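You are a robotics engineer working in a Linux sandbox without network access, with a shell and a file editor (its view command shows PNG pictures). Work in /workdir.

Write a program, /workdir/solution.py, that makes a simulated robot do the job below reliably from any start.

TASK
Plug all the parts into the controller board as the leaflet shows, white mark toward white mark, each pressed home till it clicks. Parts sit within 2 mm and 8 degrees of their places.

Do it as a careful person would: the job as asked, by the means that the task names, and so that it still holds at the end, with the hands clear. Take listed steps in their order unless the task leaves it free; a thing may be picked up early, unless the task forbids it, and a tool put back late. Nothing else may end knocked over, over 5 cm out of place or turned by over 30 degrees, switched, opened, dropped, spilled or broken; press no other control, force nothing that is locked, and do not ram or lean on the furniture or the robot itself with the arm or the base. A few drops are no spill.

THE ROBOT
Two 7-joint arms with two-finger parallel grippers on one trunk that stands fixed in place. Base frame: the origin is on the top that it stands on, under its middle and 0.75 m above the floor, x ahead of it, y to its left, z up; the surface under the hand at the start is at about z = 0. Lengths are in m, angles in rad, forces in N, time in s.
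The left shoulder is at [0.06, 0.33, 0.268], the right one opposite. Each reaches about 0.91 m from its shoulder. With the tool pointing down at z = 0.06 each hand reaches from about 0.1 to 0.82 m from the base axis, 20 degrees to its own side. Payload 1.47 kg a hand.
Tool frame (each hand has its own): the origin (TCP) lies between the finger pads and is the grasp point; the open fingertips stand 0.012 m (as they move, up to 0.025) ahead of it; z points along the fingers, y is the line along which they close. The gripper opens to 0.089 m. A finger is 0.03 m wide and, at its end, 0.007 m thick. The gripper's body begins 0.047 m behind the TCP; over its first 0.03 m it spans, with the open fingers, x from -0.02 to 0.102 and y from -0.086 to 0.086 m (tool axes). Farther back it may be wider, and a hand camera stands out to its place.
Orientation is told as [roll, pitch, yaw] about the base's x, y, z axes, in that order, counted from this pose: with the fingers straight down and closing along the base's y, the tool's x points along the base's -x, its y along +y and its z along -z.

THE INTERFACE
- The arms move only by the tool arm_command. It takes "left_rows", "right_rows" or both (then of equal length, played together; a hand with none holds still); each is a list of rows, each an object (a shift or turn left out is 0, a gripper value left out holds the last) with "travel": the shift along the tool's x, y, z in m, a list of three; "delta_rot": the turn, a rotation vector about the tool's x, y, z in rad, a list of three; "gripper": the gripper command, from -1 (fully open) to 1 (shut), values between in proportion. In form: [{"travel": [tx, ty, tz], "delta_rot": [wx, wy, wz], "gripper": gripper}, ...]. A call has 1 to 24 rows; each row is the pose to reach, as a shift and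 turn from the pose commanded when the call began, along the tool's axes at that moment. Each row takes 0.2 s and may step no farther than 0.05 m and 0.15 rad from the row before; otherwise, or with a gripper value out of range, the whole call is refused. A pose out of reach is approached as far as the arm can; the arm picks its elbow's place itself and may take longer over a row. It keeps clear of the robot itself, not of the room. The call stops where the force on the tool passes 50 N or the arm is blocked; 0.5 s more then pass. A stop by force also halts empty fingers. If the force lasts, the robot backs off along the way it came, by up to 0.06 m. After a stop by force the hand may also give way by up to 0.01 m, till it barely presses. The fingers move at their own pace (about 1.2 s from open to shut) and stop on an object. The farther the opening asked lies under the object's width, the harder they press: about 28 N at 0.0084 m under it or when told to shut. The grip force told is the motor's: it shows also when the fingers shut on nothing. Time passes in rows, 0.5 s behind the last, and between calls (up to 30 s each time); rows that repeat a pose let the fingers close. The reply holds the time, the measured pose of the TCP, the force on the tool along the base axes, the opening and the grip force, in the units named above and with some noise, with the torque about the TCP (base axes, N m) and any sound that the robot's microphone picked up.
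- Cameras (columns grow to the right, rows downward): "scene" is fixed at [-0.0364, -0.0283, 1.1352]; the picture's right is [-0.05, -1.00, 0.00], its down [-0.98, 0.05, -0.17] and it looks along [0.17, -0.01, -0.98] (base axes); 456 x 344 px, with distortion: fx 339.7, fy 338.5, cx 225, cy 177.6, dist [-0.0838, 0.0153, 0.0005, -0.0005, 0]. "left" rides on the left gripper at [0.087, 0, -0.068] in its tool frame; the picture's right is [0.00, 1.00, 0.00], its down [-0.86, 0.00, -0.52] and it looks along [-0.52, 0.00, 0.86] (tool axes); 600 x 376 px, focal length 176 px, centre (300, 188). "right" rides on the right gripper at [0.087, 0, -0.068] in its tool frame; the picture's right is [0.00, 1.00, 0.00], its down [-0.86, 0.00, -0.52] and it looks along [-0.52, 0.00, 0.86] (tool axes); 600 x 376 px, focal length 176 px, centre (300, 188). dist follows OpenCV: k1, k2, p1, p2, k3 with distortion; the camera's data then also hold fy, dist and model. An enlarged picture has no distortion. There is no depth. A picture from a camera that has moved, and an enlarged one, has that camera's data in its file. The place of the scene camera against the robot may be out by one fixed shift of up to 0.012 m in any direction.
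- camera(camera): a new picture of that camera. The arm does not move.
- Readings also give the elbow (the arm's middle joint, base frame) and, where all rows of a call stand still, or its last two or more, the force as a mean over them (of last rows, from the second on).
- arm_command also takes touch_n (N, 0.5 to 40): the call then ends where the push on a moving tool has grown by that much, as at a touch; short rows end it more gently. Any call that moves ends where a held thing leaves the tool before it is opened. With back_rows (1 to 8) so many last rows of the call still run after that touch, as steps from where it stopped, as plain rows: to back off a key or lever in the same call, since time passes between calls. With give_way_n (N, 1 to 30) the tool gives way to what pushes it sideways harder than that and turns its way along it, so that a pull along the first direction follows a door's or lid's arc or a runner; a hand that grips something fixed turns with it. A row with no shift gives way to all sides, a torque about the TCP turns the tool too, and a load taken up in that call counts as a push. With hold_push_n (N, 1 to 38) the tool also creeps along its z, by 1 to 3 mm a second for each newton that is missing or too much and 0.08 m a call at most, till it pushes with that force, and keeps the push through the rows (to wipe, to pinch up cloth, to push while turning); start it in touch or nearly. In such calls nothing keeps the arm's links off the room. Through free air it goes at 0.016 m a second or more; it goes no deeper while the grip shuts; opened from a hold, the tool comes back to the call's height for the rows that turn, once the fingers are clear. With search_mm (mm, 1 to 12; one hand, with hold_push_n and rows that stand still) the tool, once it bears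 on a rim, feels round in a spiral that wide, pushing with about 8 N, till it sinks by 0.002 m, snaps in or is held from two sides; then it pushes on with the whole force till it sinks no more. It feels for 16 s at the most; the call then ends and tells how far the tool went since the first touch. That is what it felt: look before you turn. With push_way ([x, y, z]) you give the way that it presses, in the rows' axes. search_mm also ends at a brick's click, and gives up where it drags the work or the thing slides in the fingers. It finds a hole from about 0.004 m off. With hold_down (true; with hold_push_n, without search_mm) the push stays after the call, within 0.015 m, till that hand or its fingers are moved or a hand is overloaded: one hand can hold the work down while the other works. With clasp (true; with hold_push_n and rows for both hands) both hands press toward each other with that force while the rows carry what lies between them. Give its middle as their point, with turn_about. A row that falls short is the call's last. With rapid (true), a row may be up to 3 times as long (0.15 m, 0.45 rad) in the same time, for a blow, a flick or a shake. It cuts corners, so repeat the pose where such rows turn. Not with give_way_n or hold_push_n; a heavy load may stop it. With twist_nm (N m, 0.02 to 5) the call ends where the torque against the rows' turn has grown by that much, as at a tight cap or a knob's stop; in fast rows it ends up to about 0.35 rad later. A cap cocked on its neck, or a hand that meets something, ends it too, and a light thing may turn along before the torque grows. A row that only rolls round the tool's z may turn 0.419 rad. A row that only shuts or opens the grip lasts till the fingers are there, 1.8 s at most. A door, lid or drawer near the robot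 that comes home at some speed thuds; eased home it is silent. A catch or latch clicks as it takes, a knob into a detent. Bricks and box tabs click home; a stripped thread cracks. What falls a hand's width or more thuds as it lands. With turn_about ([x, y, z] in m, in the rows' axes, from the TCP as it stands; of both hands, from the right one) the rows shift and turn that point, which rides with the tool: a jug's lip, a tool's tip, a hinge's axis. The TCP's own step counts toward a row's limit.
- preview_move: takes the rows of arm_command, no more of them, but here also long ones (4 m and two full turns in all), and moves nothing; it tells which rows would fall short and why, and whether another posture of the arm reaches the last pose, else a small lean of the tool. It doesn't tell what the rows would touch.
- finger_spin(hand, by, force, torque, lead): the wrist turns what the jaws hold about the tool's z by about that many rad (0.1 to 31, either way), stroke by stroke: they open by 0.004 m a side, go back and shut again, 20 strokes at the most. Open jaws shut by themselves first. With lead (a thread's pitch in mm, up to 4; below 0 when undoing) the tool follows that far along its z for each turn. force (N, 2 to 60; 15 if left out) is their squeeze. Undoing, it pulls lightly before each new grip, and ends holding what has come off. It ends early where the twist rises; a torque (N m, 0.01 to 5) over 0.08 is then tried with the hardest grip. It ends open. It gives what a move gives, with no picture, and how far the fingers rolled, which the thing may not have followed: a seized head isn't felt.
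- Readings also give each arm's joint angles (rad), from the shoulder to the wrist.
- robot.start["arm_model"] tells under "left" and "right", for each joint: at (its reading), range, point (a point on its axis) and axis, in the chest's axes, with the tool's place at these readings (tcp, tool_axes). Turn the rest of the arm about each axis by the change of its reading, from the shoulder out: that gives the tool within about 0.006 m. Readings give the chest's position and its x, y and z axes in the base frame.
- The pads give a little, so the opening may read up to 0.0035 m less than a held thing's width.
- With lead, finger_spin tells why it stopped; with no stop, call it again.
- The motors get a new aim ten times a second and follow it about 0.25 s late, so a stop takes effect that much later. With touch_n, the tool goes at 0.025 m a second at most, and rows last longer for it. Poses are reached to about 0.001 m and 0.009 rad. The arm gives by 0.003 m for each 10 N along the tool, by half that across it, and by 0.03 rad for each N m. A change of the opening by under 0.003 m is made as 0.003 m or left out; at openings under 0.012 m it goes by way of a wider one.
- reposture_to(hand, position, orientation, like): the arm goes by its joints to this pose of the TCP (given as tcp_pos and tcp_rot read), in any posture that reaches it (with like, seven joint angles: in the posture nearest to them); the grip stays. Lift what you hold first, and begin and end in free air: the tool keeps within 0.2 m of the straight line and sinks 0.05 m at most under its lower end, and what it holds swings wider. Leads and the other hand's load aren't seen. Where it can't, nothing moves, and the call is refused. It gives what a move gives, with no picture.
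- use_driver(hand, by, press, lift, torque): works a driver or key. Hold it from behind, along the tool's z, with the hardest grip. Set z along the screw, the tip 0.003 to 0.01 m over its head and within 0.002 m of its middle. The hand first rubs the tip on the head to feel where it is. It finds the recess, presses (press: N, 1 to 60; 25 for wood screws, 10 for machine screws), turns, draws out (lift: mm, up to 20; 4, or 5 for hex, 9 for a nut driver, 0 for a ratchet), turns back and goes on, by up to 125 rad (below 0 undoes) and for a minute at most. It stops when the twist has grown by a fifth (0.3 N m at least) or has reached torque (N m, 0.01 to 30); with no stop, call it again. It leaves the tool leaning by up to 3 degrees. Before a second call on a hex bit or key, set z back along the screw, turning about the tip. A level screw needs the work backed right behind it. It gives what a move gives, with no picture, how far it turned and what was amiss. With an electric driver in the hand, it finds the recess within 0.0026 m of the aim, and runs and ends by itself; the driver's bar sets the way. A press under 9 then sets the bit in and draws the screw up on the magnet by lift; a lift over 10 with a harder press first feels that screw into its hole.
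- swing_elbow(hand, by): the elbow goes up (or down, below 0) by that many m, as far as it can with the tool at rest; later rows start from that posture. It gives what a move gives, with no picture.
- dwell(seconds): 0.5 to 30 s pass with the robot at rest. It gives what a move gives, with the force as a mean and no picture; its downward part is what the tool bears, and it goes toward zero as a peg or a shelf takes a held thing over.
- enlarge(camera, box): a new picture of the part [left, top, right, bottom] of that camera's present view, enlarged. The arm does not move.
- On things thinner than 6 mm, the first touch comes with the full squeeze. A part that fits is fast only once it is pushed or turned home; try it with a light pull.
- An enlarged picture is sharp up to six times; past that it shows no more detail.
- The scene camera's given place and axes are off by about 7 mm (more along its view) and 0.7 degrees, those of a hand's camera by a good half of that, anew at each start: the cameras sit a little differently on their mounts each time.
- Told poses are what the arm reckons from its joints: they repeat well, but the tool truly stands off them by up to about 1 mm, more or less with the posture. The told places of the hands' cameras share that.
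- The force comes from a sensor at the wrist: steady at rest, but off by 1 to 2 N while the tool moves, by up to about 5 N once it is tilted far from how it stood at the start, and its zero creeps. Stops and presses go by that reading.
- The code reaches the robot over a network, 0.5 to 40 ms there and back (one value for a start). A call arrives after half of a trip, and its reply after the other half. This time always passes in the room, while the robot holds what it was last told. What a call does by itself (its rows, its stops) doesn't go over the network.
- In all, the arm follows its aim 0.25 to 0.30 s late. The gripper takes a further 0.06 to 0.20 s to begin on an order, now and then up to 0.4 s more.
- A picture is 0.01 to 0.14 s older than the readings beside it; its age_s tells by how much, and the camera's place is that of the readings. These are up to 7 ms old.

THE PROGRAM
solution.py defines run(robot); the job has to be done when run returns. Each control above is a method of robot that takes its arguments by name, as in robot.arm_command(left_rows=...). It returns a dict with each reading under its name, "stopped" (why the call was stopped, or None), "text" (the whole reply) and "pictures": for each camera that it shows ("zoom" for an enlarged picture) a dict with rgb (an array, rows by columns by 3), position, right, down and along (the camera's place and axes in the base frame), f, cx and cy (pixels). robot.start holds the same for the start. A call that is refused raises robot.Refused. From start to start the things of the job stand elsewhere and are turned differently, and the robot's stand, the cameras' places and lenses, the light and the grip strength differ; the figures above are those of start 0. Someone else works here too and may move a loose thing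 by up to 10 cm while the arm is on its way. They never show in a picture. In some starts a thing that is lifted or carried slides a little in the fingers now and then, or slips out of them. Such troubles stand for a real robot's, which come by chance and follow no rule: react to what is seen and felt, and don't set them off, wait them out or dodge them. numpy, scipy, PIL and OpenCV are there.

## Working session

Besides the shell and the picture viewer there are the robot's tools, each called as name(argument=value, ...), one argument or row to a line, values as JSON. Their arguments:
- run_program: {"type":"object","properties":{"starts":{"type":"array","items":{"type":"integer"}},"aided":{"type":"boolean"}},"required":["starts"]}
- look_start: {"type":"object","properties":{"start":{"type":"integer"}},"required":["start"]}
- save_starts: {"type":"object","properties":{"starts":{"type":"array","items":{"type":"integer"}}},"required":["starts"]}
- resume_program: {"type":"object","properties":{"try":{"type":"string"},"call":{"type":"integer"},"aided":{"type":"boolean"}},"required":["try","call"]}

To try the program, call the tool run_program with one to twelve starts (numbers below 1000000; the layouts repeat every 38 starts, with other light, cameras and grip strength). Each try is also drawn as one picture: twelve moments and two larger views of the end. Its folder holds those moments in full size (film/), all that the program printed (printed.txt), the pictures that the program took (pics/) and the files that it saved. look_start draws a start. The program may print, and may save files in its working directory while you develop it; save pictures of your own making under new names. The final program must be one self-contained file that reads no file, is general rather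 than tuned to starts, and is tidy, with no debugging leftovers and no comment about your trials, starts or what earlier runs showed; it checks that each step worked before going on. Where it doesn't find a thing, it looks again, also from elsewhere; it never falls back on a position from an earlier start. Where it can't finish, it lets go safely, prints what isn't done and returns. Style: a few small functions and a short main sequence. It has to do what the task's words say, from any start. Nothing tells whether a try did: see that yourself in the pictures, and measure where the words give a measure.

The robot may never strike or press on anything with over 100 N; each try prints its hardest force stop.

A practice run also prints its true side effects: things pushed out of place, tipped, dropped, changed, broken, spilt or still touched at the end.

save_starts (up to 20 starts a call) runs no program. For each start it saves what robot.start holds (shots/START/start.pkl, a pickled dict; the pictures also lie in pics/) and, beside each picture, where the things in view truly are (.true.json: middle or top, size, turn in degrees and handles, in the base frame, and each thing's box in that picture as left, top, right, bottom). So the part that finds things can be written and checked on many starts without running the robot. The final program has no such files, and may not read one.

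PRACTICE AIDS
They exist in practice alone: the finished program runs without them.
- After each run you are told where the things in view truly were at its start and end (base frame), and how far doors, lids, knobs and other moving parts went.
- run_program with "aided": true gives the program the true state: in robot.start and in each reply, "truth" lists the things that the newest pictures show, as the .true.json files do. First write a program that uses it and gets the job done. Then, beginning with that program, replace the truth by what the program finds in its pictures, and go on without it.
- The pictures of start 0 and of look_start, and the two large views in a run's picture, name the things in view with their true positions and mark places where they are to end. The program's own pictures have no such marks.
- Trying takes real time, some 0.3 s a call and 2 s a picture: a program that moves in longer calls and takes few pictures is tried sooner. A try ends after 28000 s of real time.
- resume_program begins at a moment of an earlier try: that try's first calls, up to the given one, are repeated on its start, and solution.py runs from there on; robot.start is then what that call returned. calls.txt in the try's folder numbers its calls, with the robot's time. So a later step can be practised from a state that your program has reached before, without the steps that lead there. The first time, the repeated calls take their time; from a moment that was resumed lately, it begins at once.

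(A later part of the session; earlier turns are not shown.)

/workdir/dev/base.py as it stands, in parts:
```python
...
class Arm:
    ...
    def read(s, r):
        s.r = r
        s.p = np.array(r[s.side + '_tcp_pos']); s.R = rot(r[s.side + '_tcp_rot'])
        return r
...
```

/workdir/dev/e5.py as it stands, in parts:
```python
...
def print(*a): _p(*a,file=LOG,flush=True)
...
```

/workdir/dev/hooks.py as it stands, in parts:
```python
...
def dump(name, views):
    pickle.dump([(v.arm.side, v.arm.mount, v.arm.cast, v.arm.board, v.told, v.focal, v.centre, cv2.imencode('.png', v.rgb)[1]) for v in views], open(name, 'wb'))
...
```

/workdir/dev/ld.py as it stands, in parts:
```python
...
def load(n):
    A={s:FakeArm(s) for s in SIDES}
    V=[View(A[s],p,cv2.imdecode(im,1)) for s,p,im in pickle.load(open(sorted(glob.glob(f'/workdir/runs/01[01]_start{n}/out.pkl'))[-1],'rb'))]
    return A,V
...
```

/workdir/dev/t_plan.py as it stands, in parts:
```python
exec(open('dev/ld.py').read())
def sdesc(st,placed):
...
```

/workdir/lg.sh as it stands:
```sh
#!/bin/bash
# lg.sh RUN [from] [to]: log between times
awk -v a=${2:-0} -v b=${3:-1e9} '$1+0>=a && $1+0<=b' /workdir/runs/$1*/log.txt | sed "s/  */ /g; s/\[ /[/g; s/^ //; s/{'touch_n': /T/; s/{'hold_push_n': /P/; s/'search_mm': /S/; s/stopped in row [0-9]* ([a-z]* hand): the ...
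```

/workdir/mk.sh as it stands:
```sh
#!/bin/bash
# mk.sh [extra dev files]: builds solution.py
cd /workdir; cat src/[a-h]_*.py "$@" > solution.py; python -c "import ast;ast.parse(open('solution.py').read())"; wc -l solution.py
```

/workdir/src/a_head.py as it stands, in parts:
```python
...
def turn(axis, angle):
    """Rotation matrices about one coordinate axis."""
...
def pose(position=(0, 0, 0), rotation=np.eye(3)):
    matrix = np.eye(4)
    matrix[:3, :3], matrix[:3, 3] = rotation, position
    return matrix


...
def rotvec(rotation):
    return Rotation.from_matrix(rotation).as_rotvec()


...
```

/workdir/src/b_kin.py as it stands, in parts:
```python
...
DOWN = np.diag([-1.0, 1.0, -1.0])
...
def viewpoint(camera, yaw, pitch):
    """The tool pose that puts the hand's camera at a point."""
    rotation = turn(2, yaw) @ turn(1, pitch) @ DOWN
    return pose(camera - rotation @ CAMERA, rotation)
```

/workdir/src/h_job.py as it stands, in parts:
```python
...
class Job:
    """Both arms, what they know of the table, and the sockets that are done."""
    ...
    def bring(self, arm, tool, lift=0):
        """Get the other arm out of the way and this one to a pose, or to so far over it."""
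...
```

```bash
cd /workdir && ls runs | tail -5 && W=170 ./lg.sh 015 | grep -A9 SIGHT | grep -v ' rep ' | head -150
```

```text
011_start7
012_start1
013_start1
014_start1
015_start1
139.4 SIGHT v3 True 6 shift [0.3 -0. 0. ] hand TRUE two-way term err [1.5 -0.2 0.1] yaw -90.0 tilt 0
142.8 #135 l [418.9 128. 61.8] F [-0.2 0.1 -0.1] w 15.9 T5} 
144.6 #137 l [418.6 128.9 62.2] F [0.2 0.1 0.1] w 15.9 
146.2 #138 l [418.8 128.9 59.2] F [0. 0.4 0.3] w 15.9 T4} TOUCH 
159.8 #139 l [421.6 130. 53.9] F [-0.9 0.1 1.3] w 15.9 P26, S3} SANK : [0.0026, 0.0013, -0.0049] | heard: snap | SANK
160.9 #140 l [421.6 130. 53.8] F [-0.1 0.2 0.3] w 25.9 
162.1 #141 l [418.8 129.3 131.4] F [-0.1 0.2 0. ] w 25.9 
163.9 #142 l [419.4 129.1 131.3] F [-0.1 0.2 0. ] w 88.8 
163.9 FILLED 2-way plug True
163.9 PLAN 2.9s 3-way plug left c 4.5 w 23.6 ([302.4 305.7 34.3] tilt -52 yaw 4) -> spot ([301.7 291.6 36.6] tilt 38 yaw -176)
--
322.4 SIGHT v8 True 3 shift [0.2 -0.5 0. ] hand TRUE three-way te err [-0.3 -0.7 3. ] yaw -90.0 tilt 0
325.8 #248 r [410.3 79.6 70.9] F [0.4 0.1 0.8] w 23.7 T5} 
328.4 #250 r [410.1 79. 70.7] F [0.4 0.4 0.9] w 23.7 
329.5 #251 r [410. 79. 70.2] F [0.3 0.1 1.3] w 23.7 T4} TOUCH 
333.2 #252 r [409.5 79.6 66.3] F [0.7 0. 1.8] w 23.7 P26, S3} SANK : [-0.0007, 0.0005, -0.0041] | heard: snap | SANK
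334.4 #253 r [409.5 79.5 66.2] F [0.5 0.1 1. ] w 33.7 
335.6 #254 r [409.8 78.9 139.5] F [0.4 0.2 0.7] w 33.7 
337.2 #255 r [410. 79. 139.8] F [0.4 0.3 0.7] w 88.8 
337.2 FILLED 3-way plug True
337.2 PLAN 8.2s 4-way plug right c 5.1 w 23.7 ([436. -417.8 35.6] tilt 0 yaw 175) -> spot ([480. -460. 35.6] tilt 0 yaw -95)
--
403.8 SIGHT v12 True 8 shift [-0.3 0.1 0. ] hand TRUE four-way ter err [0.5 -0.4 -0.1] yaw -90.0 tilt 0
407.2 #285 r [418.9 24.6 61.8] F [0. -0.3 -0.1] w 31.1 T5} 
409.0 #287 r [418.9 24.5 61.8] F [0. 0. -0.1] w 31.1 
410.7 #288 r [418.9 24.9 57.5] F [0. -0.3 -0.2] w 31.1 T4} TOUCH 
428.1 #289 r [417.1 22.7 55.4] F [0.5 -1. 8.2] w 31.1 P26, S3} : [-0.0017, -0.002, 0.0002]
429.6 #290 r [417.1 22.5 55.5] F [0.1 -0.1 0.3] w 41.1 
431.0 #291 r [417.7 23.1 126.2] F [0.1 -0.2 -0.3] w 41.1 
432.4 #292 r [417.6 22.8 126.1] F [0.3 -0.4 0. ] w 88.8 
432.4 PRESS
--
466.0 SIGHT v14 True 2 shift [-0.5 -2.6 0. ] hand TRUE yellow plug- err [1.1 -0.8 0.7] yaw 90.0 tilt 1
469.3 #310 r [382.8 -40.2 58.1] F [1. 0.7 1.3] w 28.9 T5} 
471.1 #312 r [382.9 -41.3 58.3] F [0.7 0.9 1.2] w 28.9 
472.8 #313 r [382.9 -40.7 54.5] F [1. 2. 0.8] w 28.9 T4} TOUCH 
479.6 #314 r [379.9 -40.7 44.4] F [0.7 0.8 2.4] w 28.9 P26, S3} SANK : [-0.0028, 0.0, -0.0087] | heard: snap | SANK
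480.6 #315 r [379.8 -40.8 44.2] F [0.8 0.7 1. ] w 38.9 
482.0 #316 r [383.5 -41. 127.1] F [0.7 0.2 1.8] w 38.9 
483.5 #317 r [383.5 -41.1 127. ] F [0.6 0.7 1.3] w 88.8 
483.5 FILLED yellow fuse True
483.5 PLAN 2.5s red fuse right c 8.9 w 27.5 ([181.7 -313.4 27.6] tilt -57 yaw 2) -> SEAT ([389.3 -95.1 44.6] tilt 30 yaw -0)
--
512.6 SIGHT v16 True 3 shift [-0.8 0.3 0. ] hand TRUE red plug-in err [1. 0.1 1.2] yaw 89.0 tilt 1
516.0 #334 r [388.5 -95. 56.7] F [1. 0.5 1.1] w 28.9 T5} 
517.8 #336 r [388.5 -94.6 56.8] F [0.7 0.2 1.2] w 28.9 
519.1 #337 r [389.2 -94.7 54.1] F [2. 0.8 0.4] w 28.9 T4} TOUCH 
529.4 #338 r [386.2 -95.3 46.6] F [0.4 0.2 2.5] w 28.9 P26, S3} SANK : [-0.0027, -0.0008, -0.0064] | heard: snap | SANK
530.6 #339 r [386.2 -95.4 46.5] F [0.7 0.3 1.5] w 38.9 
531.8 #340 r [388.9 -94.5 124.5] F [0.9 0.7 1.4] w 38.9 
533.3 #341 r [389.1 -94.5 124.4] F [0.5 0.6 1.1] w 88.8 
533.3 FILLED red fuse True
533.3 PLAN 3.4s relay right c 4.5 w 28.0 ([427.2 -303. 34.2] tilt -52 yaw -114) -> spot ([410.7 -274.7 35.4] tilt 38 yaw 126)
--
604.2 SIGHT v21 True 4 shift [0.4 -0.4 0. ] hand TRUE plug-in rela err [-0.2 0.4 -0.4] yaw -90.0 tilt 0
607.6 #374 r [356.3 127. 61.7] F [0.2 0.2 0. ] w 28.1 T5} 
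609.4 #376 r [356.4 127.1 62. ] F [0. 0.4 -0.2] w 28.1 
611.4 #377 r [356.5 127.8 55.5] F [0. 0.1 0.1] w 28.1 T4} TOUCH 
618.7 #378 r [355.7 126.1 55.4] F [-0.6 -0.2 2.5] w 28.1 P26, S3} SANK : [-0.0009, -0.0019, 0.0002] | SANK
619.9 #379 r [355.6 126.1 55.3] F [-0.1 0.1 0.1] w 38.1 
621.1 #380 r [356.5 126.2 130.7] F [0. -0.1 0. ] w 38.1 
622.6 #381 r [356.7 127. 130.9] F [0.1 0.1 0.1] w 88.8 
622.6 PRESS
--
701.6 SIGHT v24 True 9 shift [-0.4 -0.7 0. ] hand TRUE plug-in rela err [-0.8 -0. 3. ] yaw -90.0 tilt 0
705.0 #417 r [355.1 76.8 61.8] F [0.2 0.5 0. ] w 21.5 T5} 
706.8 #419 r [355.4 76.8 62. ] F [-2. -0.3 0.9] w 21.5 
708.0 #420 r [355.5 76.7 62.1] F [-0.7 0. 0.4] w 21.5 T4} TOUCH 
713.1 #421 r [354.3 76.5 57.5] F [-0.5 -0.2 1.1] w 21.5 P26, S3} SANK : [-0.0011, -0.0011, -0.0046] | heard: snap | SANK
714.3 #422 r [354.3 76.5 57.4] F [-0.1 -0.1 0.1] w 31.1 
715.5 #423 r [355.1 75.8 131.5] F [-0.1 -0.4 0.1] w 31.1 
717.0 #424 r [355.3 76. 131.6] F [0. 0. -0.1] w 88.8 
717.0 FILLED relay True
717.0 PLAN 2.1s relay left c 5.9 w 28.0 ([383.2 223.7 40.1] tilt 30 yaw -174) -> spot ([359.8 262. 34.2] tilt -60 yaw 66)
--
773.9 SIGHT v27 True 8 shift [-0.6 -3.2 0. ] hand TRUE plug-in rela err [-0.6 -0.3 2.9] yaw -90.0 tilt 0
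777.4 #452 l [355.7 25.6 62.9] F [-0.5 1. 1.7] w 21.5 T5} 
779.1 #454 l [355.6 25.3 62.8] F [-1.2 3.2 3.4] w 21.5 
780.3 #455 l [355.4 25.6 62.5] F [-0.4 0.9 0. ] w 21.5 T4} TOUCH 
797.5 #456 l [355.4 25.9 59.5] F [-2.4 4.3 8.5] w 21.5 P26, S3} : [0.0, 0.0004, -0.0031]
799.1 #457 l [355.2 26. 59.6] F [-0.1 0.3 -0.3] w 31.1 
800.2 #458 l [354.9 24.5 128.8] F [0. 0.3 -0.3] w 31.4 
801.8 #459 l [355.2 24.7 128. ] F [0.2 0.4 -0.1] w 88.8 
801.8 PRESS
--
871.5 SIGHT v30 True 2 shift [0.1 -0.2 0. ] hand TRUE smoothing ca err [-0.2 -0.7 0.3] yaw -92.0 tilt 0
875.0 #494 r [356.4 -35.7 65.6] F [0.5 0.6 -0.5] w 21.8 T5} 
876.7 #496 r [356.3 -34.2 65.8] F [0.4 1. -0.4] w 21.8 
878.7 #497 r [356.9 -35.7 59.8] F [-0.1 0.7 0. ] w 21.8 T4} TOUCH 
887.2 #498 r [356. -36.8 58.5] F [1.2 0.5 0.8] w 21.8 P26, S3} SANK : [-0.001, -0.0013, -0.0011] | heard: snap | SANK
888.4 #499 r [355.9 -36.8 58.4] F [0.4 0.7 -0.4] w 31.4 
889.6 #500 r [356.5 -36. 134.8] F [0.4 0.7 -0.2] w 31.4 
891.1 #501 r [356.7 -36. 134.7] F [0.3 0.7 -0.4] w 88.8 
891.1 FILLED capacitor True
891.1 PLAN 9.9s capacitor right c 15.3 w 21.8 ([148. -453.5 31.1] tilt 37 yaw 144) -> spot ([216.1 -470.7 31.1] tilt 37 yaw 174)
--
1003.3 SIGHT v34 False 1 shift [0. 0. 0.] hand TRUE smoothing ca err [0. -0.7 -0.1] yaw -92.0 tilt 1
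1003.3 !! plug_in Lost the board is not in its place
1009.6 #547 r [366.2 -280.6 36.3] F [-0.9 0.2 1.5] w 21.8 T5} 
1010.8 #548 r [366.2 -280.6 36.3] F [0.2 -0.1 -0.4] w 31.4 
1012.0 #549 r [366.3 -279.9 117.3] F [0.5 0.1 -0.1] w 31.4 
1013.5 #550 r [366.3 -279.8 117. ] F [0.2 -0.1 -0.3] w 88.8 
--
1099.3 SIGHT v36 True 5 shift [-0.2 -0.4 0. ] hand TRUE smoothing ca err [-1.1 -0.2 0.8] yaw -90.0 tilt 0
1102.8 #624 r [367.7 -94.4 59.4] F [0.1 -0.3 -0.3] w 21.8 T5} 
1104.6 #626 r [367.7 -94.3 59.7] F [0.1 -0.4 -0.6] w 21.8 
1105.9 #627 r [367.8 -94.9 56.7] F [-0.7 0. -0.1] w 21.8 T4} TOUCH 
1108.9 #628 r [367.7 -94.5 52.3] F [0.1 0.5 0.7] w 21.8 P26, S3} SANK : [-0.0001, 0.0005, -0.0045] | heard: snap | SANK
1110.1 #629 r [367.7 -94.5 52.2] F [-0.2 -0.2 0. ] w 31.4 
1111.2 #630 r [368.4 -94.2 129.5] F [0. 0.4 -0.3] w 31.4 
1112.8 #631 r [367.5 -94.3 129.1] F [-0.4 0. -0.2] w 88.4 
1112.8 FILLED capacitor True
1112.8 PLAN 8.5s motor driver right c 11.4 w 22.6 ([171.2 336.4 32.1] tilt 30 yaw 162) -> spot ([360.4 239.6 37.3] tilt 30 yaw 132)
--
1308.6 SIGHT v43 True 6 shift [0.1 0.1 0. ] hand TRUE motor driver err [0.1 0.2 -0.4] yaw -91.0 tilt 0
1310.0 #707 r [305.2 119.6 113.9] F [-0.1 -0.1 -0.2] w 0.0 T5} stopped in row 1 (right hand): the held thing left the tool stopped in row 1 (right hand): the held thing l
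1312.0 #709 r [305.7 120.6 67.8] F [-0.2 -0.1 1.7] w 0.0 heard: snap
1313.0 #710 r [305.7 120.4 67.9] F [0. -0.1 1. ] w 0.0 T4} TOUCH 
1330.2 #711 r [305.6 120.1 67.7] F [4.3 -3.4 9.5] w 0.0 P26, S3} : [-0.0003, -0.0006, 0.0]
1331.8 #712 r [305.5 120. 68.3] F [1.3 -0.5 1.5] w 9.6 
1333.0 #713 r [300. 119.9 130.4] F [-0.1 -0.1 -0.3] w 10.0 
1334.7 #714 r [300. 120. 130.2] F [-0.1 -0.1 -0.3] w 88.8 
1334.7 PRESS
--
1452.6 SIGHT v47 True 9 shift [0.4 0.6 0. ] hand TRUE motor driver err [-1. 0.5 0.3] yaw -90.0 tilt 0
1456.0 #768 l [308.8 75.6 64.6] F [-0.1 0.5 0. ] w 14.8 T5} 
1457.8 #770 l [309. 76.3 63.8] F [-0.1 0.6 0. ] w 14.8 
1459.2 #771 l [309. 76.2 62.4] F [-0.2 0.5 0. ] w 14.8 T4} TOUCH 
1463.5 #772 l [307.7 76.8 57.3] F [-0.3 0.3 0.5] w 14.8 P26, S3} SANK : [-0.0011, 0.0007, -0.0047] | heard: snap | SANK
1464.7 #773 l [307.7 76.8 57.2] F [-0.2 0.4 0. ] w 24.8 
1465.8 #774 l [309.1 75.8 133.8] F [-0.1 0.5 -0.3] w 24.8 
1467.4 #775 l [309.3 75.5 133.9] F [-0.1 0.4 -0.1] w 88.8 
1467.4 FILLED motor driver True
1467.4 PLAN 3.4s buzzer right c 4.0 w 24.7 ([413.1 -347.7 36.6] tilt -0 yaw 43) -> SEAT ([313.6 -93.9 48.6] tilt -0 yaw -1)
--
1502.4 SIGHT v49 True 7 shift [-0.3 0.3 0. ] hand TRUE plug-in buzz err [0. 0.1 -0.1] yaw 56.0 tilt 0
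1505.8 #789 r [312.6 -94. 59.8] F [-0.2 -0.3 -0.5] w 24.8 T5} 
1507.5 #791 r [312.9 -93.8 60. ] F [-0.3 -0.3 0. ] w 24.8 
1509.1 #792 r [313.2 -93.6 55.9] F [-0.5 -0.7 0.2] w 24.8 T4} TOUCH 
1511.4 #793 r [313.3 -93.4 51.5] F [-0.9 -0.1 0.3] w 24.8 P26, S3} SANK : [0.0001, -0.0001, -0.0043] | heard: snap | SANK
1512.6 #794 r [313.2 -93.5 51.5] F [-0.4 -0.3 -0.2] w 34.8 
1513.8 #795 r [312.5 -94.3 128.6] F [0.2 -0.2 -0.3] w 34.8 
1515.6 #796 r [313. -94.3 128.7] F [-0.1 -0.2 -0.2] w 88.4 
1515.6 FILLED buzzer True
1515.6 PLAN 0.4s processor left c 1.2 w 27.0 ([96. -144. 34.] tilt -0 yaw -175) -> SEAT ([302.3 -6.1 51. ] tilt -0 yaw -91)
--
1543.5 SIGHT v51 True 7 shift [0.2 -0.3 0. ] hand TRUE processor mo err [-0.2 -0.5 -0.6] yaw -91.0 tilt 0
1547.1 #811 l [302.2 -5.5 61.5] F [-0.1 0.3 0.1] w 26.6 T5} 
1548.9 #813 l [303.2 -6.3 62.5] F [0. 0.4 -0.1] w 26.6 
1550.3 #814 l [303. -6.3 58.9] F [-0.4 0.7 0.3] w 26.6 T4} TOUCH 
```

```bash
cd /workdir && W=190 ./lg.sh 015 | grep -E 'INSPECT|PLAN' | cut -d' ' -f2- | awk '/INSPECT/{print; getline; print "      " $0}' | sed 's/TRUE [a-z -]*err/ERR/; s/INSPECT //; s/True //' | cut -c1-150 | head -80
```

```text
v1 0.3s 2-way plug [380.8 316.5 12.5] tilt 90 dir -144 up x m 147 q [2.] ERR [-0.2 -0.5 -0.5] yaw -54.0 tilt 90
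      PLAN 3.3s 2-way plug right c 4.7 w 16.0 ([364.8 304.7 34.3] tilt -52 yaw -144) -> spot ([402.9 282.4 36.7] tilt 38 yaw 126)
v2 0.4s 2-way plug [391.7 299.1 16.8] tilt 0 dir -54 up z m 111 q [1.8] ERR [0.7 -1.9 -0.2] yaw -144.0 tilt 0
      PLAN 0.6s 2-way plug left c -0.8 w 16.0 ([395.2 294.3 39.2] tilt -0 yaw -54) -> SEAT ([418.7 128.5 51.2] tilt -0 yaw 0)
v4 0.3s 3-way plug [282.5 304.7 12.5] tilt 90 dir 5 up x m 311 q [2.7] ERR [0.5 -1.3 -0.5] yaw 95.0 tilt 90
      PLAN 2.8s 3-way plug left c 3.0 w 23.6 ([302.2 306.4 34.3] tilt -52 yaw 5) -> spot ([301.7 291.8 36.6] tilt 38 yaw -175)
v5 0.4s 3-way plug [280.5 289.1 16.8] tilt 0 dir 4 up z m 271 q [1.9] ERR [0.5 -0.9 -0.2] yaw -85.0 tilt 0
      PLAN 0.6s 3-way plug right c -0.2 w 23.6 ([286.4 289.5 39.1] tilt -0 yaw 4) -> SEAT ([418.7 79.7 51.1] tilt -0 yaw 0)
v6 0.4s 3-way plug [335. 233.4 16.8] tilt 0 dir 1 up z m 149 q [2.] ERR [1. -0.6 -0.2] yaw -87.0 tilt 0
      PLAN 0.2s 3-way plug right c 3.2 w 23.6 ([332.5 233.3 47.7] tilt 20 yaw 1) -> SEAT ([410.1 79.8 59.7] tilt 20 yaw 0)
v7 0.7s 3-way plug [334.9 233.4 16.8] tilt 0 dir 1 up z m 216 q [2.2 2. ] ERR [0.9 -0.6 -0.2] yaw -87.0 tilt 0
      PLAN 0.2s 3-way plug right c 1.6 w 23.6 ([332.4 233.4 47.7] tilt 20 yaw 1) -> SEAT ([410.1 79.8 59.7] tilt 20 yaw 0)
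v9 0.4s 4-way plug [436.3 -418.2 7.5] tilt 90 dir 84 up x m 282 q [2.5] ERR [0.3 -0.2 -0.5] yaw 174.0 tilt 90
      PLAN 1.8s 4-way plug right c 8.0 w 31.2 ([438.2 -398.8 34. ] tilt -52 yaw 84) -> spot ([364.2 -309.1 36.4] tilt 38 yaw -156)
v10 0.6s 4-way plug [435.7 -418.2 7.5] tilt 90 dir 84 up x m 299 q [2.8 2.4] ERR [-0.3 -0.2 -0.5] yaw 174.0 tilt 90
      PLAN 2.0s 4-way plug right c 6.3 w 31.2 ([437.8 -398.8 34. ] tilt -52 yaw 84) -> spot ([364.3 -309.2 36.4] tilt 38 yaw -156)
v11 0.4s 4-way plug [340.7 -320.3 16.8] tilt 0 dir 26 up z m 184 q [1.9] ERR [0.7 -0.3 -0.2] yaw -65.0 tilt 0
      PLAN 0.6s 4-way plug right c 0.6 w 31.2 ([346.1 -317.7 38.7] tilt -0 yaw 26) -> SEAT ([418.9 24.3 50.7] tilt -0 yaw 0)
v13 0.3s yellow fuse [443.6 -163. 9.3] tilt 87 dir 74 up x m 222 q [1.3] ERR [0.6 0. -0.7] yaw 164.0 tilt 88
      PLAN 2.7s yellow fuse right c 8.0 w 27.5 ([446.5 -152.7 39. ] tilt 42 yaw -106) -> SEAT ([383.5 -38.6 46.7] tilt -45 yaw -180)
v15 0.2s red fuse [173.1 -313.4 4.3] tilt 87 dir 2 up x m 400 q [2.9] ERR [1.1 -0.4 -0.7] yaw 92.0 tilt 88
      PLAN 2.6s red fuse right c 7.3 w 27.5 ([182. -313.1 27.6] tilt -57 yaw 2) -> SEAT ([389.3 -95.1 44.6] tilt 30 yaw -0)
v17 0.4s relay [432.4 -291.1 16. ] tilt 90 dir -114 up y m 23 q [1.6] ERR [0.4 -0.1 -0. ] yaw 66.0 tilt 90
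      v18 0.6s relay [431.7 -292.7 16. ] tilt 90 dir -113 up y m 152 q [1.2 1.2] ERR [-0.3 -1.7 -0. ] yaw 66.0 tilt 90
v19 0.9s relay [432.6 -291.3 16. ] tilt 90 dir -114 up y m 106 q [1.6 1. 1.5] ERR [0.6 -0.3 -0. ] yaw 66.0 tilt 90
      PLAN 3.1s relay right c 2.7 w 28.0 ([427.1 -303.8 34.2] tilt -52 yaw -114) -> spot ([410.8 -274.6 35.4] tilt 38 yaw 126)
v20 0.4s relay [400.9 -259.5 21.7] tilt 0 dir 36 up z m 208 q [1.8] ERR [-0.1 0.5 -0.3] yaw -54.0 tilt 0
      PLAN 0.6s relay right c -0.5 w 28.0 ([400.9 -259.5 38.9] tilt -0 yaw -54) -> SEAT ([356.1 127.5 50.9] tilt -0 yaw -90)
v22 0.4s relay [303.7 204.9 16. ] tilt 90 dir -93 up y m 303 q [1.9] ERR [0.7 -2.1 -0. ] yaw 87.0 tilt 90
      PLAN 2.8s relay left c 4.6 w 28.0 ([303.1 192.5 36.1] tilt 30 yaw 87) -> spot ([327.8 289.3 34.2] tilt -60 yaw 27)
v23 0.3s relay [310.4 278.9 21.7] tilt 0 dir 118 up z m 214 q [1.6] ERR [0.4 -1.1 -0.3] yaw 27.0 tilt 0
      PLAN 0.6s relay right c -0.2 w 22.0 ([310.4 278.9 39.2] tilt -0 yaw 118) -> SEAT ([356.2 77. 51.2] tilt -0 yaw -0)
v25 0.4s relay [373. 222.6 16. ] tilt 90 dir 8 up y m 159 q [1.7] ERR [2. -1.4 -0. ] yaw -173.0 tilt 90
      PLAN 2.0s relay left c 3.9 w 28.0 ([385.3 224.4 42.2] tilt 30 yaw -172) -> spot ([369.7 264.3 34.2] tilt -60 yaw 68)
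v26 0.5s relay [361. 238.6 21.7] tilt 0 dir 160 up z m 217 q [1.6] ERR [1. -1.4 -0.3] yaw 69.0 tilt 0
      PLAN 0.7s relay left c -0.4 w 22.0 ([361. 238.6 39.2] tilt -0 yaw 160) -> SEAT ([356.2 28.7 51.2] tilt -0 yaw -0)
v28 0.3s capacitor [396.5 -175.7 15.9] tilt 90 dir 108 up x m 75 q [1.2] ERR [-0.5 2.3 -0.1] yaw -163.0 tilt 90
      PLAN 3.2s capacitor right c 3.9 w 21.8 ([393.6 -166.6 36.3] tilt 30 yaw -72) -> spot ([355.1 -293.7 32.1] tilt -60 yaw -42)
v29 0.2s capacitor [339.9 -280.2 22.5] tilt 0 dir 40 up z m 146 q [1.3] ERR [-0.1 -0.2 -0.5] yaw -51.0 tilt 0
      PLAN 1.8s capacitor right c 1.0 w 21.8 ([337.7 -277.7 42.8] tilt -20 yaw -50) -> SEAT ([356.6 -35.3 54.8] tilt -20 yaw -91)
v31 0.3s capacitor [143.3 -451.8 10.9] tilt 90 dir 142 up x m 205 q [1.3] ERR [1.3 -1.8 -0.1] yaw -128.0 tilt 90
      PLAN 8.5s capacitor right c 13.6 w 21.8 ([148.2 -455.6 31.1] tilt 37 yaw 142) -> spot ([216.1 -470.8 31.1] tilt 37 yaw 172)
v32 0.3s capacitor [207.4 -468.9 10.9] tilt 90 dir 172 up x m 33 q [1.1] ERR [-0.6 0.1 -0.1] yaw 82.0 tilt 90
      PLAN 12.4s capacitor right c 10.7 w 21.8 ([198. -467.5 31.3] tilt 30 yaw -8) -> spot ([367.5 -288.9 32.1] tilt -60 yaw -68)
v33 0.2s capacitor [360.3 -270.1 22.5] tilt 0 dir 30 up z m 135 q [1.4] ERR [0.3 -0.1 -0.5] yaw -62.0 tilt 0
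      PLAN 1.9s capacitor right c 0.7 w 21.8 ([366.3 -280.5 36.7] tilt -0 yaw -60) -> SEAT ([356. -105.9 48.7] tilt -0 yaw -91)
v35 0.2s capacitor [360. -270. 22.5] tilt 0 dir 28 up z m 272 q [1.5] ERR [0. 0. -0.5] yaw -62.0 tilt 0
      PLAN 2.0s capacitor right c 0.6 w 21.8 ([370.6 -264.4 36.7] tilt -0 yaw 28) -> SEAT ([368.1 -94.2 48.7] tilt -0 yaw -1)
v37 0.5s motor driver [172.3 339.1 8.4] tilt 94 dir -108 up y m 761 q [2.1] ERR [1.3 -0.9 0.4] yaw -109.0 tilt 94
      PLAN 7.9s motor driver right c 9.8 w 22.6 ([169.4 338.1 32.1] tilt 30 yaw 162) -> spot ([358.4 241.8 37.3] tilt 30 yaw 132)
v38 0.4s motor driver [171.5 339.8 8.4] tilt 94 dir -108 up y m 591 q [1.7] ERR [0.5 -0.2 0.4] yaw -109.0 tilt 94
      PLAN 6.7s motor driver right c 10.6 w 22.6 ([176.4 336.3 31.2] tilt -45 yaw -18) -> spot ([363.8 235.7 36.4] tilt -45 yaw -48)
v39 0.4s motor driver [171.5 339.7 8.4] tilt 94 dir -108 up y m 87 q [1.4] ERR [0.5 -0.3 0.4] yaw -109.0 tilt 94
      PLAN 6.1s motor driver right c 12.0 w 22.6 ([180.3 335. 29.5] tilt -60 yaw -18) -> spot ([336.5 312.7 34.7] tilt -60 yaw -48)
v40 0.5s motor driver [211.7 379.3 13.4] tilt 94 dir 137 up y m 114 q [2.2] ERR [0.7 -0.7 0.4] yaw 136.0 tilt 94
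      PLAN 6.1s motor driver left c 14.1 w 22.6 ([219. 389.7 37.1] tilt 30 yaw -133) -> spot ([382.9 262.2 37.3] tilt 30 yaw -103)
v41 0.3s motor driver [329.6 320.2 13.4] tilt 94 dir -139 up y m 39 q [1.2] ERR [0.6 -0.8 0.4] yaw -138.0 tilt 95
      PLAN 2.8s motor driver right c 7.8 w 16.0 ([310.3 305.9 33.1] tilt -56 yaw -139) -> spot ([301. 284.6 38.6] tilt 38 yaw 161)
v42 0.4s motor driver [280.2 289.4 16.3] tilt 0 dir 71 up z m 205 q [2.1] ERR [0.2 -0.6 -0.7] yaw -19.0 tilt 0
      PLAN 0.6s motor driver right c 0.5 w 16.0 ([286.4 289.1 44.1] tilt -0 yaw -19) -> SEAT ([305.3 120.1 56.1] tilt -0 yaw -91)
v44 0.4s motor driver [379.5 250.9 13.4] tilt 94 dir 166 up y m 593 q [1.7] ERR [0.5 -1.1 0.4] yaw 166.0 tilt 95
      PLAN 8.5s motor driver left c 6.6 w 22.6 ([376.5 245.4 33.3] tilt -0 yaw -104) -> spot ([381.7 234.2 33.5] tilt -0 yaw -74)
v45 0.4s motor driver [379.1 240. 13.4] tilt 94 dir -165 up y m 45 q [1.3] ERR [0.1 -0. 0.4] yaw -164.0 tilt 95
      PLAN 2.6s motor driver right c 6.7 w 16.0 ([355.6 235.4 33.1] tilt -57 yaw -165) -> spot ([281.3 -223.8 38.6] tilt 38 yaw 165)
v46 0.3s motor driver [260.1 -221.2 16.3] tilt 0 dir 76 up z m 272 q [2.2] ERR [0.1 -1.2 -0.7] yaw -15.0 tilt 0
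      PLAN 0.5s motor driver left c -0.5 w 15.0 ([261.5 -215.4 41.7] tilt -0 yaw 76) -> SEAT ([308.8 75.2 53.7] tilt -0 yaw -1)
v48 0.2s buzzer [404.2 -356.3 14.5] tilt 0 dir -172 up z m 142 q [0.6] ERR [0.2 -0.3 -0.5] yaw 94.0 tilt 0
      PLAN 5.0s buzzer right c 2.1 w 24.7 ([413.6 -348.9 36.6] tilt -0 yaw 38) -> SEAT ([313.6 -93.9 48.6] tilt -0 yaw -1)
v50 0.5s processor [95.7 -144.7 7.2] tilt 0 dir -86 up z m 295 q [1.5] ERR [-0.3 -1.7 -0.8] yaw -176.0 tilt 0
      PLAN 0.5s processor left c -0.8 w 27.0 ([95.7 -144.7 34. ] tilt -0 yaw -176) -> SEAT ([302.3 -6.1 51. ] tilt -0 yaw -91)
v52 0.2s knob [134.1 -253.1 9. ] tilt 0 dir 8 up z m 105 q [2.] ERR [1.1 -1.1 0. ] yaw -82.0 tilt 0
      PLAN 3.5s knob left c 6.8 w 20.7 ([138.2 -252.5 32.9] tilt 40 yaw -172) -> spot ([123.9 -161.6 32.9] tilt 40 yaw 158)
v53 0.2s knob [134.1 -252.8 9. ] tilt 0 dir 13 up z m 103 q [2.] ERR [1.1 -0.8 0. ] yaw -82.0 tilt 0
      PLAN 3.4s knob left c 8.6 w 20.7 ([137.2 -250. 32.9] tilt 40 yaw -137) -> spot ([124. -161.2 32.9] tilt 40 yaw 163)
v54 0.2s knob [379.5 408.4 14. ] tilt 0 dir -11 up z m 145 q [2.] ERR [139.5 194.4 -0. ] yaw -11.0 tilt 0
      PLAN 1.5s knob left c 3.1 w 20.7 ([384. 404.4 36.7] tilt -0 yaw -41) -> SEAT ([259. -12. 58.7] tilt -0 yaw -31)
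v56 0.2s knob [120.2 -160.9 9. ] tilt 0 dir -54 up z m 145 q [2.1] ERR [0.2 -0.9 0. ] yaw -142.0 tilt 0
      PLAN 1.3s knob left c 2.7 w 20.7 ([125.6 -163.4 31.7] tilt -0 yaw -24) -> SEAT ([258.2 -75.9 58.7] tilt -0 yaw 29)
v58 0.6s display [240.5 213.5 13.8] tilt 0 dir 79 up z m 828 q [2.3] ERR [0.5 -0.5 -0.2] yaw -11.0 tilt 0
      PLAN 0.7s display right c -0.4 w 31.0 ([240.5 213.5 38.8] tilt -0 yaw -11) -> SEAT ([252.5 97. 50.8] tilt -0 yaw -91)
```

```bash
cd /workdir && grep -E 'preview|REFUSED|!!' runs/015*/log.txt | sed 's/  */ /g' | cut -c1-330 | head -50; grep -rn "another posture\|small lean\|fall short" runs/0*/printed.txt runs/0*/log.txt | cut -c1-400 | head
```

```text
 218.8 !! plug_in Lost stopped (right hand): the held thing left the tool; the commanded pose is now the measured one
 502.9 REFUSED reposture_to it found no way there; nothing moved [ 0.4 -0.2 0. 1.8 0. 1.8 0.5] [ 378. -188. 375.]
 502.9 REFUSED reposture_to it found no way there; nothing moved [ 1.1 0.1 -0.7 2.3 -0.2 1.4 0.5] [ 341.8 -270. 126. ]
 502.9 REFUSED reposture_to it found no way there; nothing moved [ 1.1 -0.2 -0.5 2.3 -0.7 1. -1.4] [ 456.7 -157.7 236.1]
 840.6 REFUSED reposture_to it found no way there; nothing moved [-1.1 0.5 0.9 2.1 0.2 1.5 -2.5] [ 355.1 -293.7 112.1]
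 968.9 REFUSED reposture_to it found no way there; nothing moved [-0.6 -0.3 -0.1 2.6 1.7 0.4 -1.6] [ 426.5 -595.2 210.4]
1003.3 !! plug_in Lost the board is not in its place
1138.2 preview right hand would fall short: row 1, 2, 3 (row 1: the arm would meet the robot's body; short by 0.023 m and 0.0 rad; another posture of the arm reaches the last pose)
1139.8 !! take Barred ([169.4 338.1 32.1] tilt 30 yaw 162)
1150.5 REFUSED reposture_to it found no way there; nothing moved [ 0.8 0.8 0.6 1.4 0.3 1.1 -1.8] [170.6 297.4 140.7]
1164.7 preview right hand would fall short: row 1, 2, 3 (row 1: the arm would meet the robot's body; short by 0.015 m and 0.0 rad; another posture of the arm reaches the last pose)
1166.3 !! take Barred ([176.4 336.3 31.2] tilt -45 yaw -18)
1276.9 REFUSED reposture_to it found no way there; nothing moved [ 0.9 0.7 0.4 1.5 -0.8 1. 1.8] [379.6 232.7 130.3]
1557.8 REFUSED reposture_to it found no way there; nothing moved [ 1.3 0.3 0.1 2.1 -0.1 0.4 0.1] [ 131.4 -238. 112.8]
1557.8 REFUSED reposture_to it found no way there; nothing moved [ 1. 0.3 0.5 2.1 -0.4 0.4 0.3] [ 131.4 -238. 112.8]
1557.8 REFUSED reposture_to it found no way there; nothing moved [ 0.7 0.4 0.8 2.1 -0.7 0.5 0.5] [ 131.4 -238. 112.8]
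1565.1 REFUSED reposture_to it found no way there; nothing moved [ 0.4 0.6 1.1 2.1 -1. 0.6 0.8] [ 131.4 -238. 112.8]
1567.7 REFUSED reposture_to it found no way there; nothing moved [ 0.2 1.1 1.5 2. -1.5 1.1 0.9] [ 131.4 -238. 112.8]
1567.7 REFUSED reposture_to it found no way there; nothing moved [ 0.7 0.4 0.7 2. -0.4 0.9 1.6] [ 159. -163.5 93.4]
1573.0 REFUSED reposture_to it found no way there; nothing moved [0.8 0.5 0.6 1.9 0.1 0.7 2. ] [ 131.3 -254.6 112.8]
1573.0 REFUSED reposture_to it found no way there; nothing moved [ 0.5 0.7 0.9 1.9 -0.3 0.7 2.2] [ 131.3 -254.6 112.8]
1573.0 REFUSED reposture_to it found no way there; nothing moved [ 0.4 0.8 1.2 1.9 -0.6 0.8 2.5] [ 131.3 -254.6 112.8]
1573.0 REFUSED reposture_to it found no way there; nothing moved [ 0.4 0.9 1.2 1.8 -0.9 1.1 2.6] [ 141.4 -203.8 67.2]
1573.0 REFUSED reposture_to it found no way there; nothing moved [1. 0.4 0.4 2. 0. 0.4 2.5] [ 134.8 -249.9 112.8]
1573.0 REFUSED reposture_to it found no way there; nothing moved [1.4 0.4 0.1 2. 0.3 0.5 2.4] [ 134.8 -249.9 112.8]
1573.0 REFUSED reposture_to it found no way there; nothing moved [ 0.7 0.5 0.8 2. -0.3 0.5 2.8] [ 134.8 -249.9 112.8]
1573.0 REFUSED reposture_to it found no way there; nothing moved [ 0.4 0.9 1.2 1.9 -1. 1. -3. ] [ 156.2 -199.7 61.2]
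1591.4 preview left hand would fall short: row 1, 2, 3 (row 1: the arm would meet the robot's body; short by 0.017 m and 0.0 rad; another posture of the arm reaches the last pose)
1593.2 !! take Barred ([ 138.2 -252.5 32.9] tilt 40 yaw -172)
1601.3 REFUSED reposture_to it found no way there; nothing moved [ 0.6 0.8 0.8 1.6 0.2 1. -1.9] [ 138.2 -252.5 112.9]
1601.3 REFUSED reposture_to it found no way there; nothing moved [ 0.9 0.7 0.3 1.6 0.5 1.1 -2.1] [ 138.2 -252.5 112.9]
1601.3 REFUSED reposture_to it found no way there; nothing moved [ 1.2 0.6 0. 1.6 0.7 1.2 -2.2] [ 138.2 -252.5 112.9]
1601.3 REFUSED reposture_to it found no way there; nothing moved [ 0.4 1. 1.1 1.6 -0.1 1. -1.7] [ 138.2 -252.5 112.9]
1601.3 REFUSED reposture_to it found no way there; nothing moved [ 1.5 0.7 -0.4 1.6 0.9 1.3 -2.2] [ 138.2 -252.5 112.9]
1601.3 REFUSED reposture_to it found no way there; nothing moved [ 0.4 0.6 0.9 2. 0.3 0.5 -1.5] [ 137.4 -250.5 112.9]
1601.3 REFUSED reposture_to it found no way there; nothing moved [ 0.7 0.5 0.7 2. 0.6 0.6 -1.8] [ 137.4 -250.5 112.9]
1601.3 REFUSED reposture_to it found no way there; nothing moved [ 0.3 0.8 1.1 2. -0. 0.5 -1.3] [ 137.4 -250.5 112.9]
1601.3 REFUSED reposture_to it found no way there; nothing moved [ 1.1 0.3 0.2 1.9 0.8 0.8 -1.8] [ 137.4 -250.5 172.9]
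1611.2 REFUSED reposture_to it found no way there; nothing moved [ 0.2 1. 1.2 2. -0.4 0.5 -1. ] [ 137.4 -250.5 112.9]
runs/006_start0/printed.txt:2:{'stopped': None, 'text': 'right hand would fall short: row 2 (row 2: joint 2, 7 at its end (1 is at the shoulder); short by 0.002 m and 1.065 rad; another posture of the arm reaches the last pose)', 'right hand would fall short': 'row 2 (row 2: joint 2, 7 at its end (1 is at the shoulder); short by 0.002 m and 1.065 rad; another posture of the arm reaches the last po
runs/013_start1/log.txt:51: 172.0   preview left hand would fall short: row 13, 14 (row 13: joint 5, 7 at its end (1 is at the shoulder); short by 0.001 m and 0.122 rad; another posture of the arm reaches the last pose)
runs/013_start1/log.txt:52: 172.0 left hand would fall short: row 13, 14 (row 13: joint 5, 7 at its end (1 is at the shoulder); short by 0.001 m and 0.122 rad; another posture of the arm reaches the last pose)
runs/013_start1/log.txt:55: 175.2   preview left hand would fall short: row 1, 2, 3, 4, 5, 6, 7, 8, 9, 10, 11, 12, 13 (row 1: joint 5, 7 at its end (1 is at the shoulder); short by 0.002 m and 0.087 rad; another posture of the arm reaches the last pose)
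runs/013_start1/log.txt:56: 175.2 left hand would fall short: row 1, 2, 3, 4, 5, 6, 7, 8, 9, 10, 11, 12, 13 (row 1: joint 5, 7 at its end (1 is at the shoulder); short by 0.002 m and 0.087 rad; another posture of the arm reaches the last pose)
runs/015_start1/log.txt:487:1138.2   preview right hand would fall short: row 1, 2, 3 (row 1: the arm would meet the robot's body; short by 0.023 m and 0.0 rad; another posture of the arm reaches the last pose)
runs/015_start1/log.txt:499:1164.7   preview right hand would fall short: row 1, 2, 3 (row 1: the arm would meet the robot's body; short by 0.015 m and 0.0 rad; another posture of the arm reaches the last pose)
runs/015_start1/log.txt:703:1591.4   preview left hand would fall short: row 1, 2, 3 (row 1: the arm would meet the robot's body; short by 0.017 m and 0.0 rad; another posture of the arm reaches the last pose)
```

```bash
cd /workdir && cat > dev/x2.py <<'EOF'

def _run(robot):
    job = Job(robot); L, R = job.arms
    job.bring(L, viewpoint((0.3, -0.05, 0.3), 0, 0))
    out = []
    for base, name in (((0.06, -0.33), 'other'), ((0.06, 0.33), 'own')):
        for yaw in range(-180, 180, 45):
            R0 = turn(2, np.radians(yaw))
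            ang = np.radians(45 if name == 'other' else -30)
            d = np.array([np.cos(ang), np.sin(ang), 0])
            try: job.bring(L, pose(np.r_[base, 0.16] + 0.3 * d, R0 @ DOWN))
            except Barred: continue
            for tilt in (0, 30, -30):
                for z in (0.03, 0.07, 0.12, 0.2):
                    rot = R0 @ turn(1, -np.radians(tilt)) @ DOWN
                    A, B = pose(np.r_[base, z] + 0.3 * d, rot), pose(np.r_[base, z] + 0.05 * d, rot)
                    rows = []
                    for T in (A, B):
                        c = np.linalg.inv(L.tool) @ T; rows.append({'travel': c[:3, 3].tolist(), 'delta_rot': rotvec(c[:3, :3]).tolist()})
                    t = robot.preview_move(left_rows=rows)['text']
                    out.append((name, yaw, tilt, z, B, d, t))
    pickle.dump(out, open('out.pkl', 'wb'))
EOF
./mk.sh dev/hooks.py dev/x2.py
```

```text
1337 solution.py
```

run_program(
  starts=[0],
)

```text
start 0: the program ran to its end; ended at 50 s after 210 calls; force stops 0; side effects: none; picture: runs/016_start0/film.png
truly, at the start (base frame, m): plug-in relay middle [0.393, 0.216, 0.016], turned 5.0 degrees; plug-in relay middle [0.282, 0.244, 0.016], turned 30.0 degrees; plug-in relay middle [0.439, -0.232, 0.016], turned 134.0 degrees; smoothing capacitor middle [0.386, -0.195, 0.016], turned 159.0 degrees; smoothing capacitor middle [0.304, -0.344, 0.016], turned -68.0 degrees; two-way terminal plug middle [0.489, 0.408, 0.008], turned 18.0 degrees; three-way terminal plug middle [0.252, 0.394, 0.013], turned 35.0 degrees; four-way terminal plug middle [0.3, -0.238, 0.013], turned -154.0 degrees; yellow plug-in fuse middle [0.496, -0.115, 0.005], turned -171.0 degrees; red plug-in fuse middle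 [0.203, -0.413, 0.009], turned -24.0 degrees; motor driver module middle [0.297, 0.514, 0.008], turned -144.0 degrees; motor driver module middle [0.357, 0.281, 0.013], turned -129.0 degrees; processor module middle [0.061, -0.145, 0.008], turned -83.0 degrees; plug-in buzzer middle [0.372, -0.305, 0.015], turned 76.0 degrees; display module middle [0.224, 0.242, 0.014], turned -117.0 degrees; orange pointer knob middle [0.227, -0.252, 0.014], turned -179.0 degrees
truly, at the end (base frame, m): plug-in relay middle [0.393, 0.216, 0.016], turned 5.0 degrees; plug-in relay middle [0.282, 0.244, 0.016], turned 30.0 degrees; plug-in relay middle [0.439, -0.232, 0.016], turned 134.0 degrees; smoothing capacitor middle [0.386, -0.195, 0.016], turned 159.0 degrees; smoothing capacitor middle [0.304, -0.344, 0.016], turned -68.0 degrees; two-way terminal plug middle [0.489, 0.408, 0.008], turned 18.0 degrees; three-way terminal plug middle [0.252, 0.394, 0.013], turned 35.0 degrees; four-way terminal plug middle [0.3, -0.238, 0.013], turned -154.0 degrees; yellow plug-in fuse middle [0.496, -0.115, 0.005], turned -171.0 degrees; red plug-in fuse middle [0.203, -0.413, 0.009], turned -24.0 degrees; motor driver module middle [0.297, 0.514, 0.008], turned -144.0 degrees; motor driver module middle [0.357, 0.281, 0.013], turned -129.0 degrees; processor module middle [0.061, -0.145, 0.008], turned -83.0 degrees; plug-in buzzer middle [0.372, -0.305, 0.015], turned 76.0 degrees; display module middle [0.224, 0.242, 0.014], turned -117.0 degrees; orange pointer knob middle [0.227, -0.252, 0.014], turned -179.0 degrees
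```

```bash
cd /workdir && cat > /tmp/t.py <<'EOF'
exec(open('dev/ld.py').read())
import re
O=pickle.load(open(glob.glob('runs/016*/out.pkl')[0],'rb'))
from collections import defaultdict
tab=defaultdict(list)
for name,yaw,tilt,z,B,d,t in O:
    m=re.search(r'\(row (\d): (.*?); short by ([\d.]+) m and ([\d.]+) rad',t)
    if not m: s='ok'
    else: s=f"{'' if m[1]=='2' else 'r1 '}{'B' if 'body' in m[2] else 'j' if 'joint' in m[2] else '?'}{int(50+1000*float(m[3]))}{'' if 'another' not in t else '+'}"
    tab[name,tilt,yaw].append(s)
for k in sorted(tab): print(k,tab[k])
print(set(re.sub(r'[\d.]+','',o[-1]) for o in O).__len__())
EOF
python /tmp/t.py
```

```text
('other', -30, -180) ['?167', '?165', '?159', '?161']
('other', -30, -135) ['?240', '?239', '?211', '?183']
('other', -30, -90) ['?176', '?171', '?162', '?155']
('other', -30, -45) ['B165', 'B153', 'B149', '?161']
('other', -30, 0) ['B127', 'B130', 'B117', '?116']
('other', -30, 45) ['B119', '?122', '?124', '?114']
('other', -30, 90) ['B117', 'B120', '?116', '?117']
('other', -30, 135) ['B153', 'B142', '?150', '?145']
('other', 0, -180) ['B132', 'B127', '?118', '?122']
('other', 0, -135) ['B124', 'B127', '?126', '?129']
('other', 0, -90) ['B119', 'B116', '?116', '?123']
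('other', 0, -45) ['B162', 'B154', '?157', '?163']
('other', 0, 0) ['B131', 'B127', 'B120', '?131']
('other', 0, 45) ['B178', 'B178', '?178', '?182']
('other', 0, 90) ['B127', 'B122', '?120', '?128']
('other', 0, 135) ['B162', 'B155', '?158', '?163']
('other', 30, -180) ['B127', 'B129', 'B116', '?116']
('other', 30, -135) ['B89', 'B92', '?77', '?75']
('other', 30, -90) ['B118', 'B120', 'B109', '?116']
('other', 30, -45) ['B153', 'B141', '?149', '?145']
('other', 30, 0) ['?169', '?166', '?153', '?161']
('other', 30, 45) ['?240', '?239', '?211', '?201']
('other', 30, 90) ['?175', '?170', '?175', '?159']
('other', 30, 135) ['B165', 'B153', 'B149', '?159']
('own', -30, -180) ['B225', 'B264', 'j259', 'B163']
('own', -30, -135) ['B175', 'B159', 'B154', 'B161']
('own', -30, -90) ['B131', 'B134', 'B122', 'B123']
('own', -30, -45) ['B123', 'B122', 'B119', 'B97']
('own', -30, 0) ['B116', 'B120', 'B108', 'B103']
('own', -30, 45) ['B146', 'B141', 'B134', 'B123']
('own', -30, 90) ['j199', 'B205', 'j176', 'B166']
('own', -30, 135) ['B235', 'B259', 'j278', 'j217']
('own', 0, -180) ['j174', 'j159', 'j123', 'B115']
('own', 0, -135) ['j175', 'j159', 'B158', 'B155']
('own', 0, -90) ['j175', 'j160', 'B137', 'B150']
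('own', 0, -45) ['B206', 'B206', 'B175', 'B169']
('own', 0, 0) ['j175', 'j159', 'B155', 'B161']
('own', 0, 45) ['j175', 'j159', 'B152', 'B158']
('own', 0, 90) ['j175', 'j160', 'B137', 'B144']
('own', 0, 135) ['j180', 'j161', 'B126', 'B124']
('own', 30, -180) ['B116', 'B120', 'B106', 'B103']
('own', 30, -135) ['B146', 'B141', 'B133', 'B133']
('own', 30, -90) ['j199', 'B205', 'j176', 'B170']
('own', 30, -45) ['B243', 'r1 B68', 'r1 B55', 'B234']
('own', 30, 0) ['B223', 'B264', 'j259', 'B166']
('own', 30, 45) ['B180', 'B159', 'B159', 'B165']
('own', 30, 90) ['B131', 'B134', 'B122', 'B123']
('own', 30, 135) ['B88', 'B93', 'B78', 'B84']
5
```

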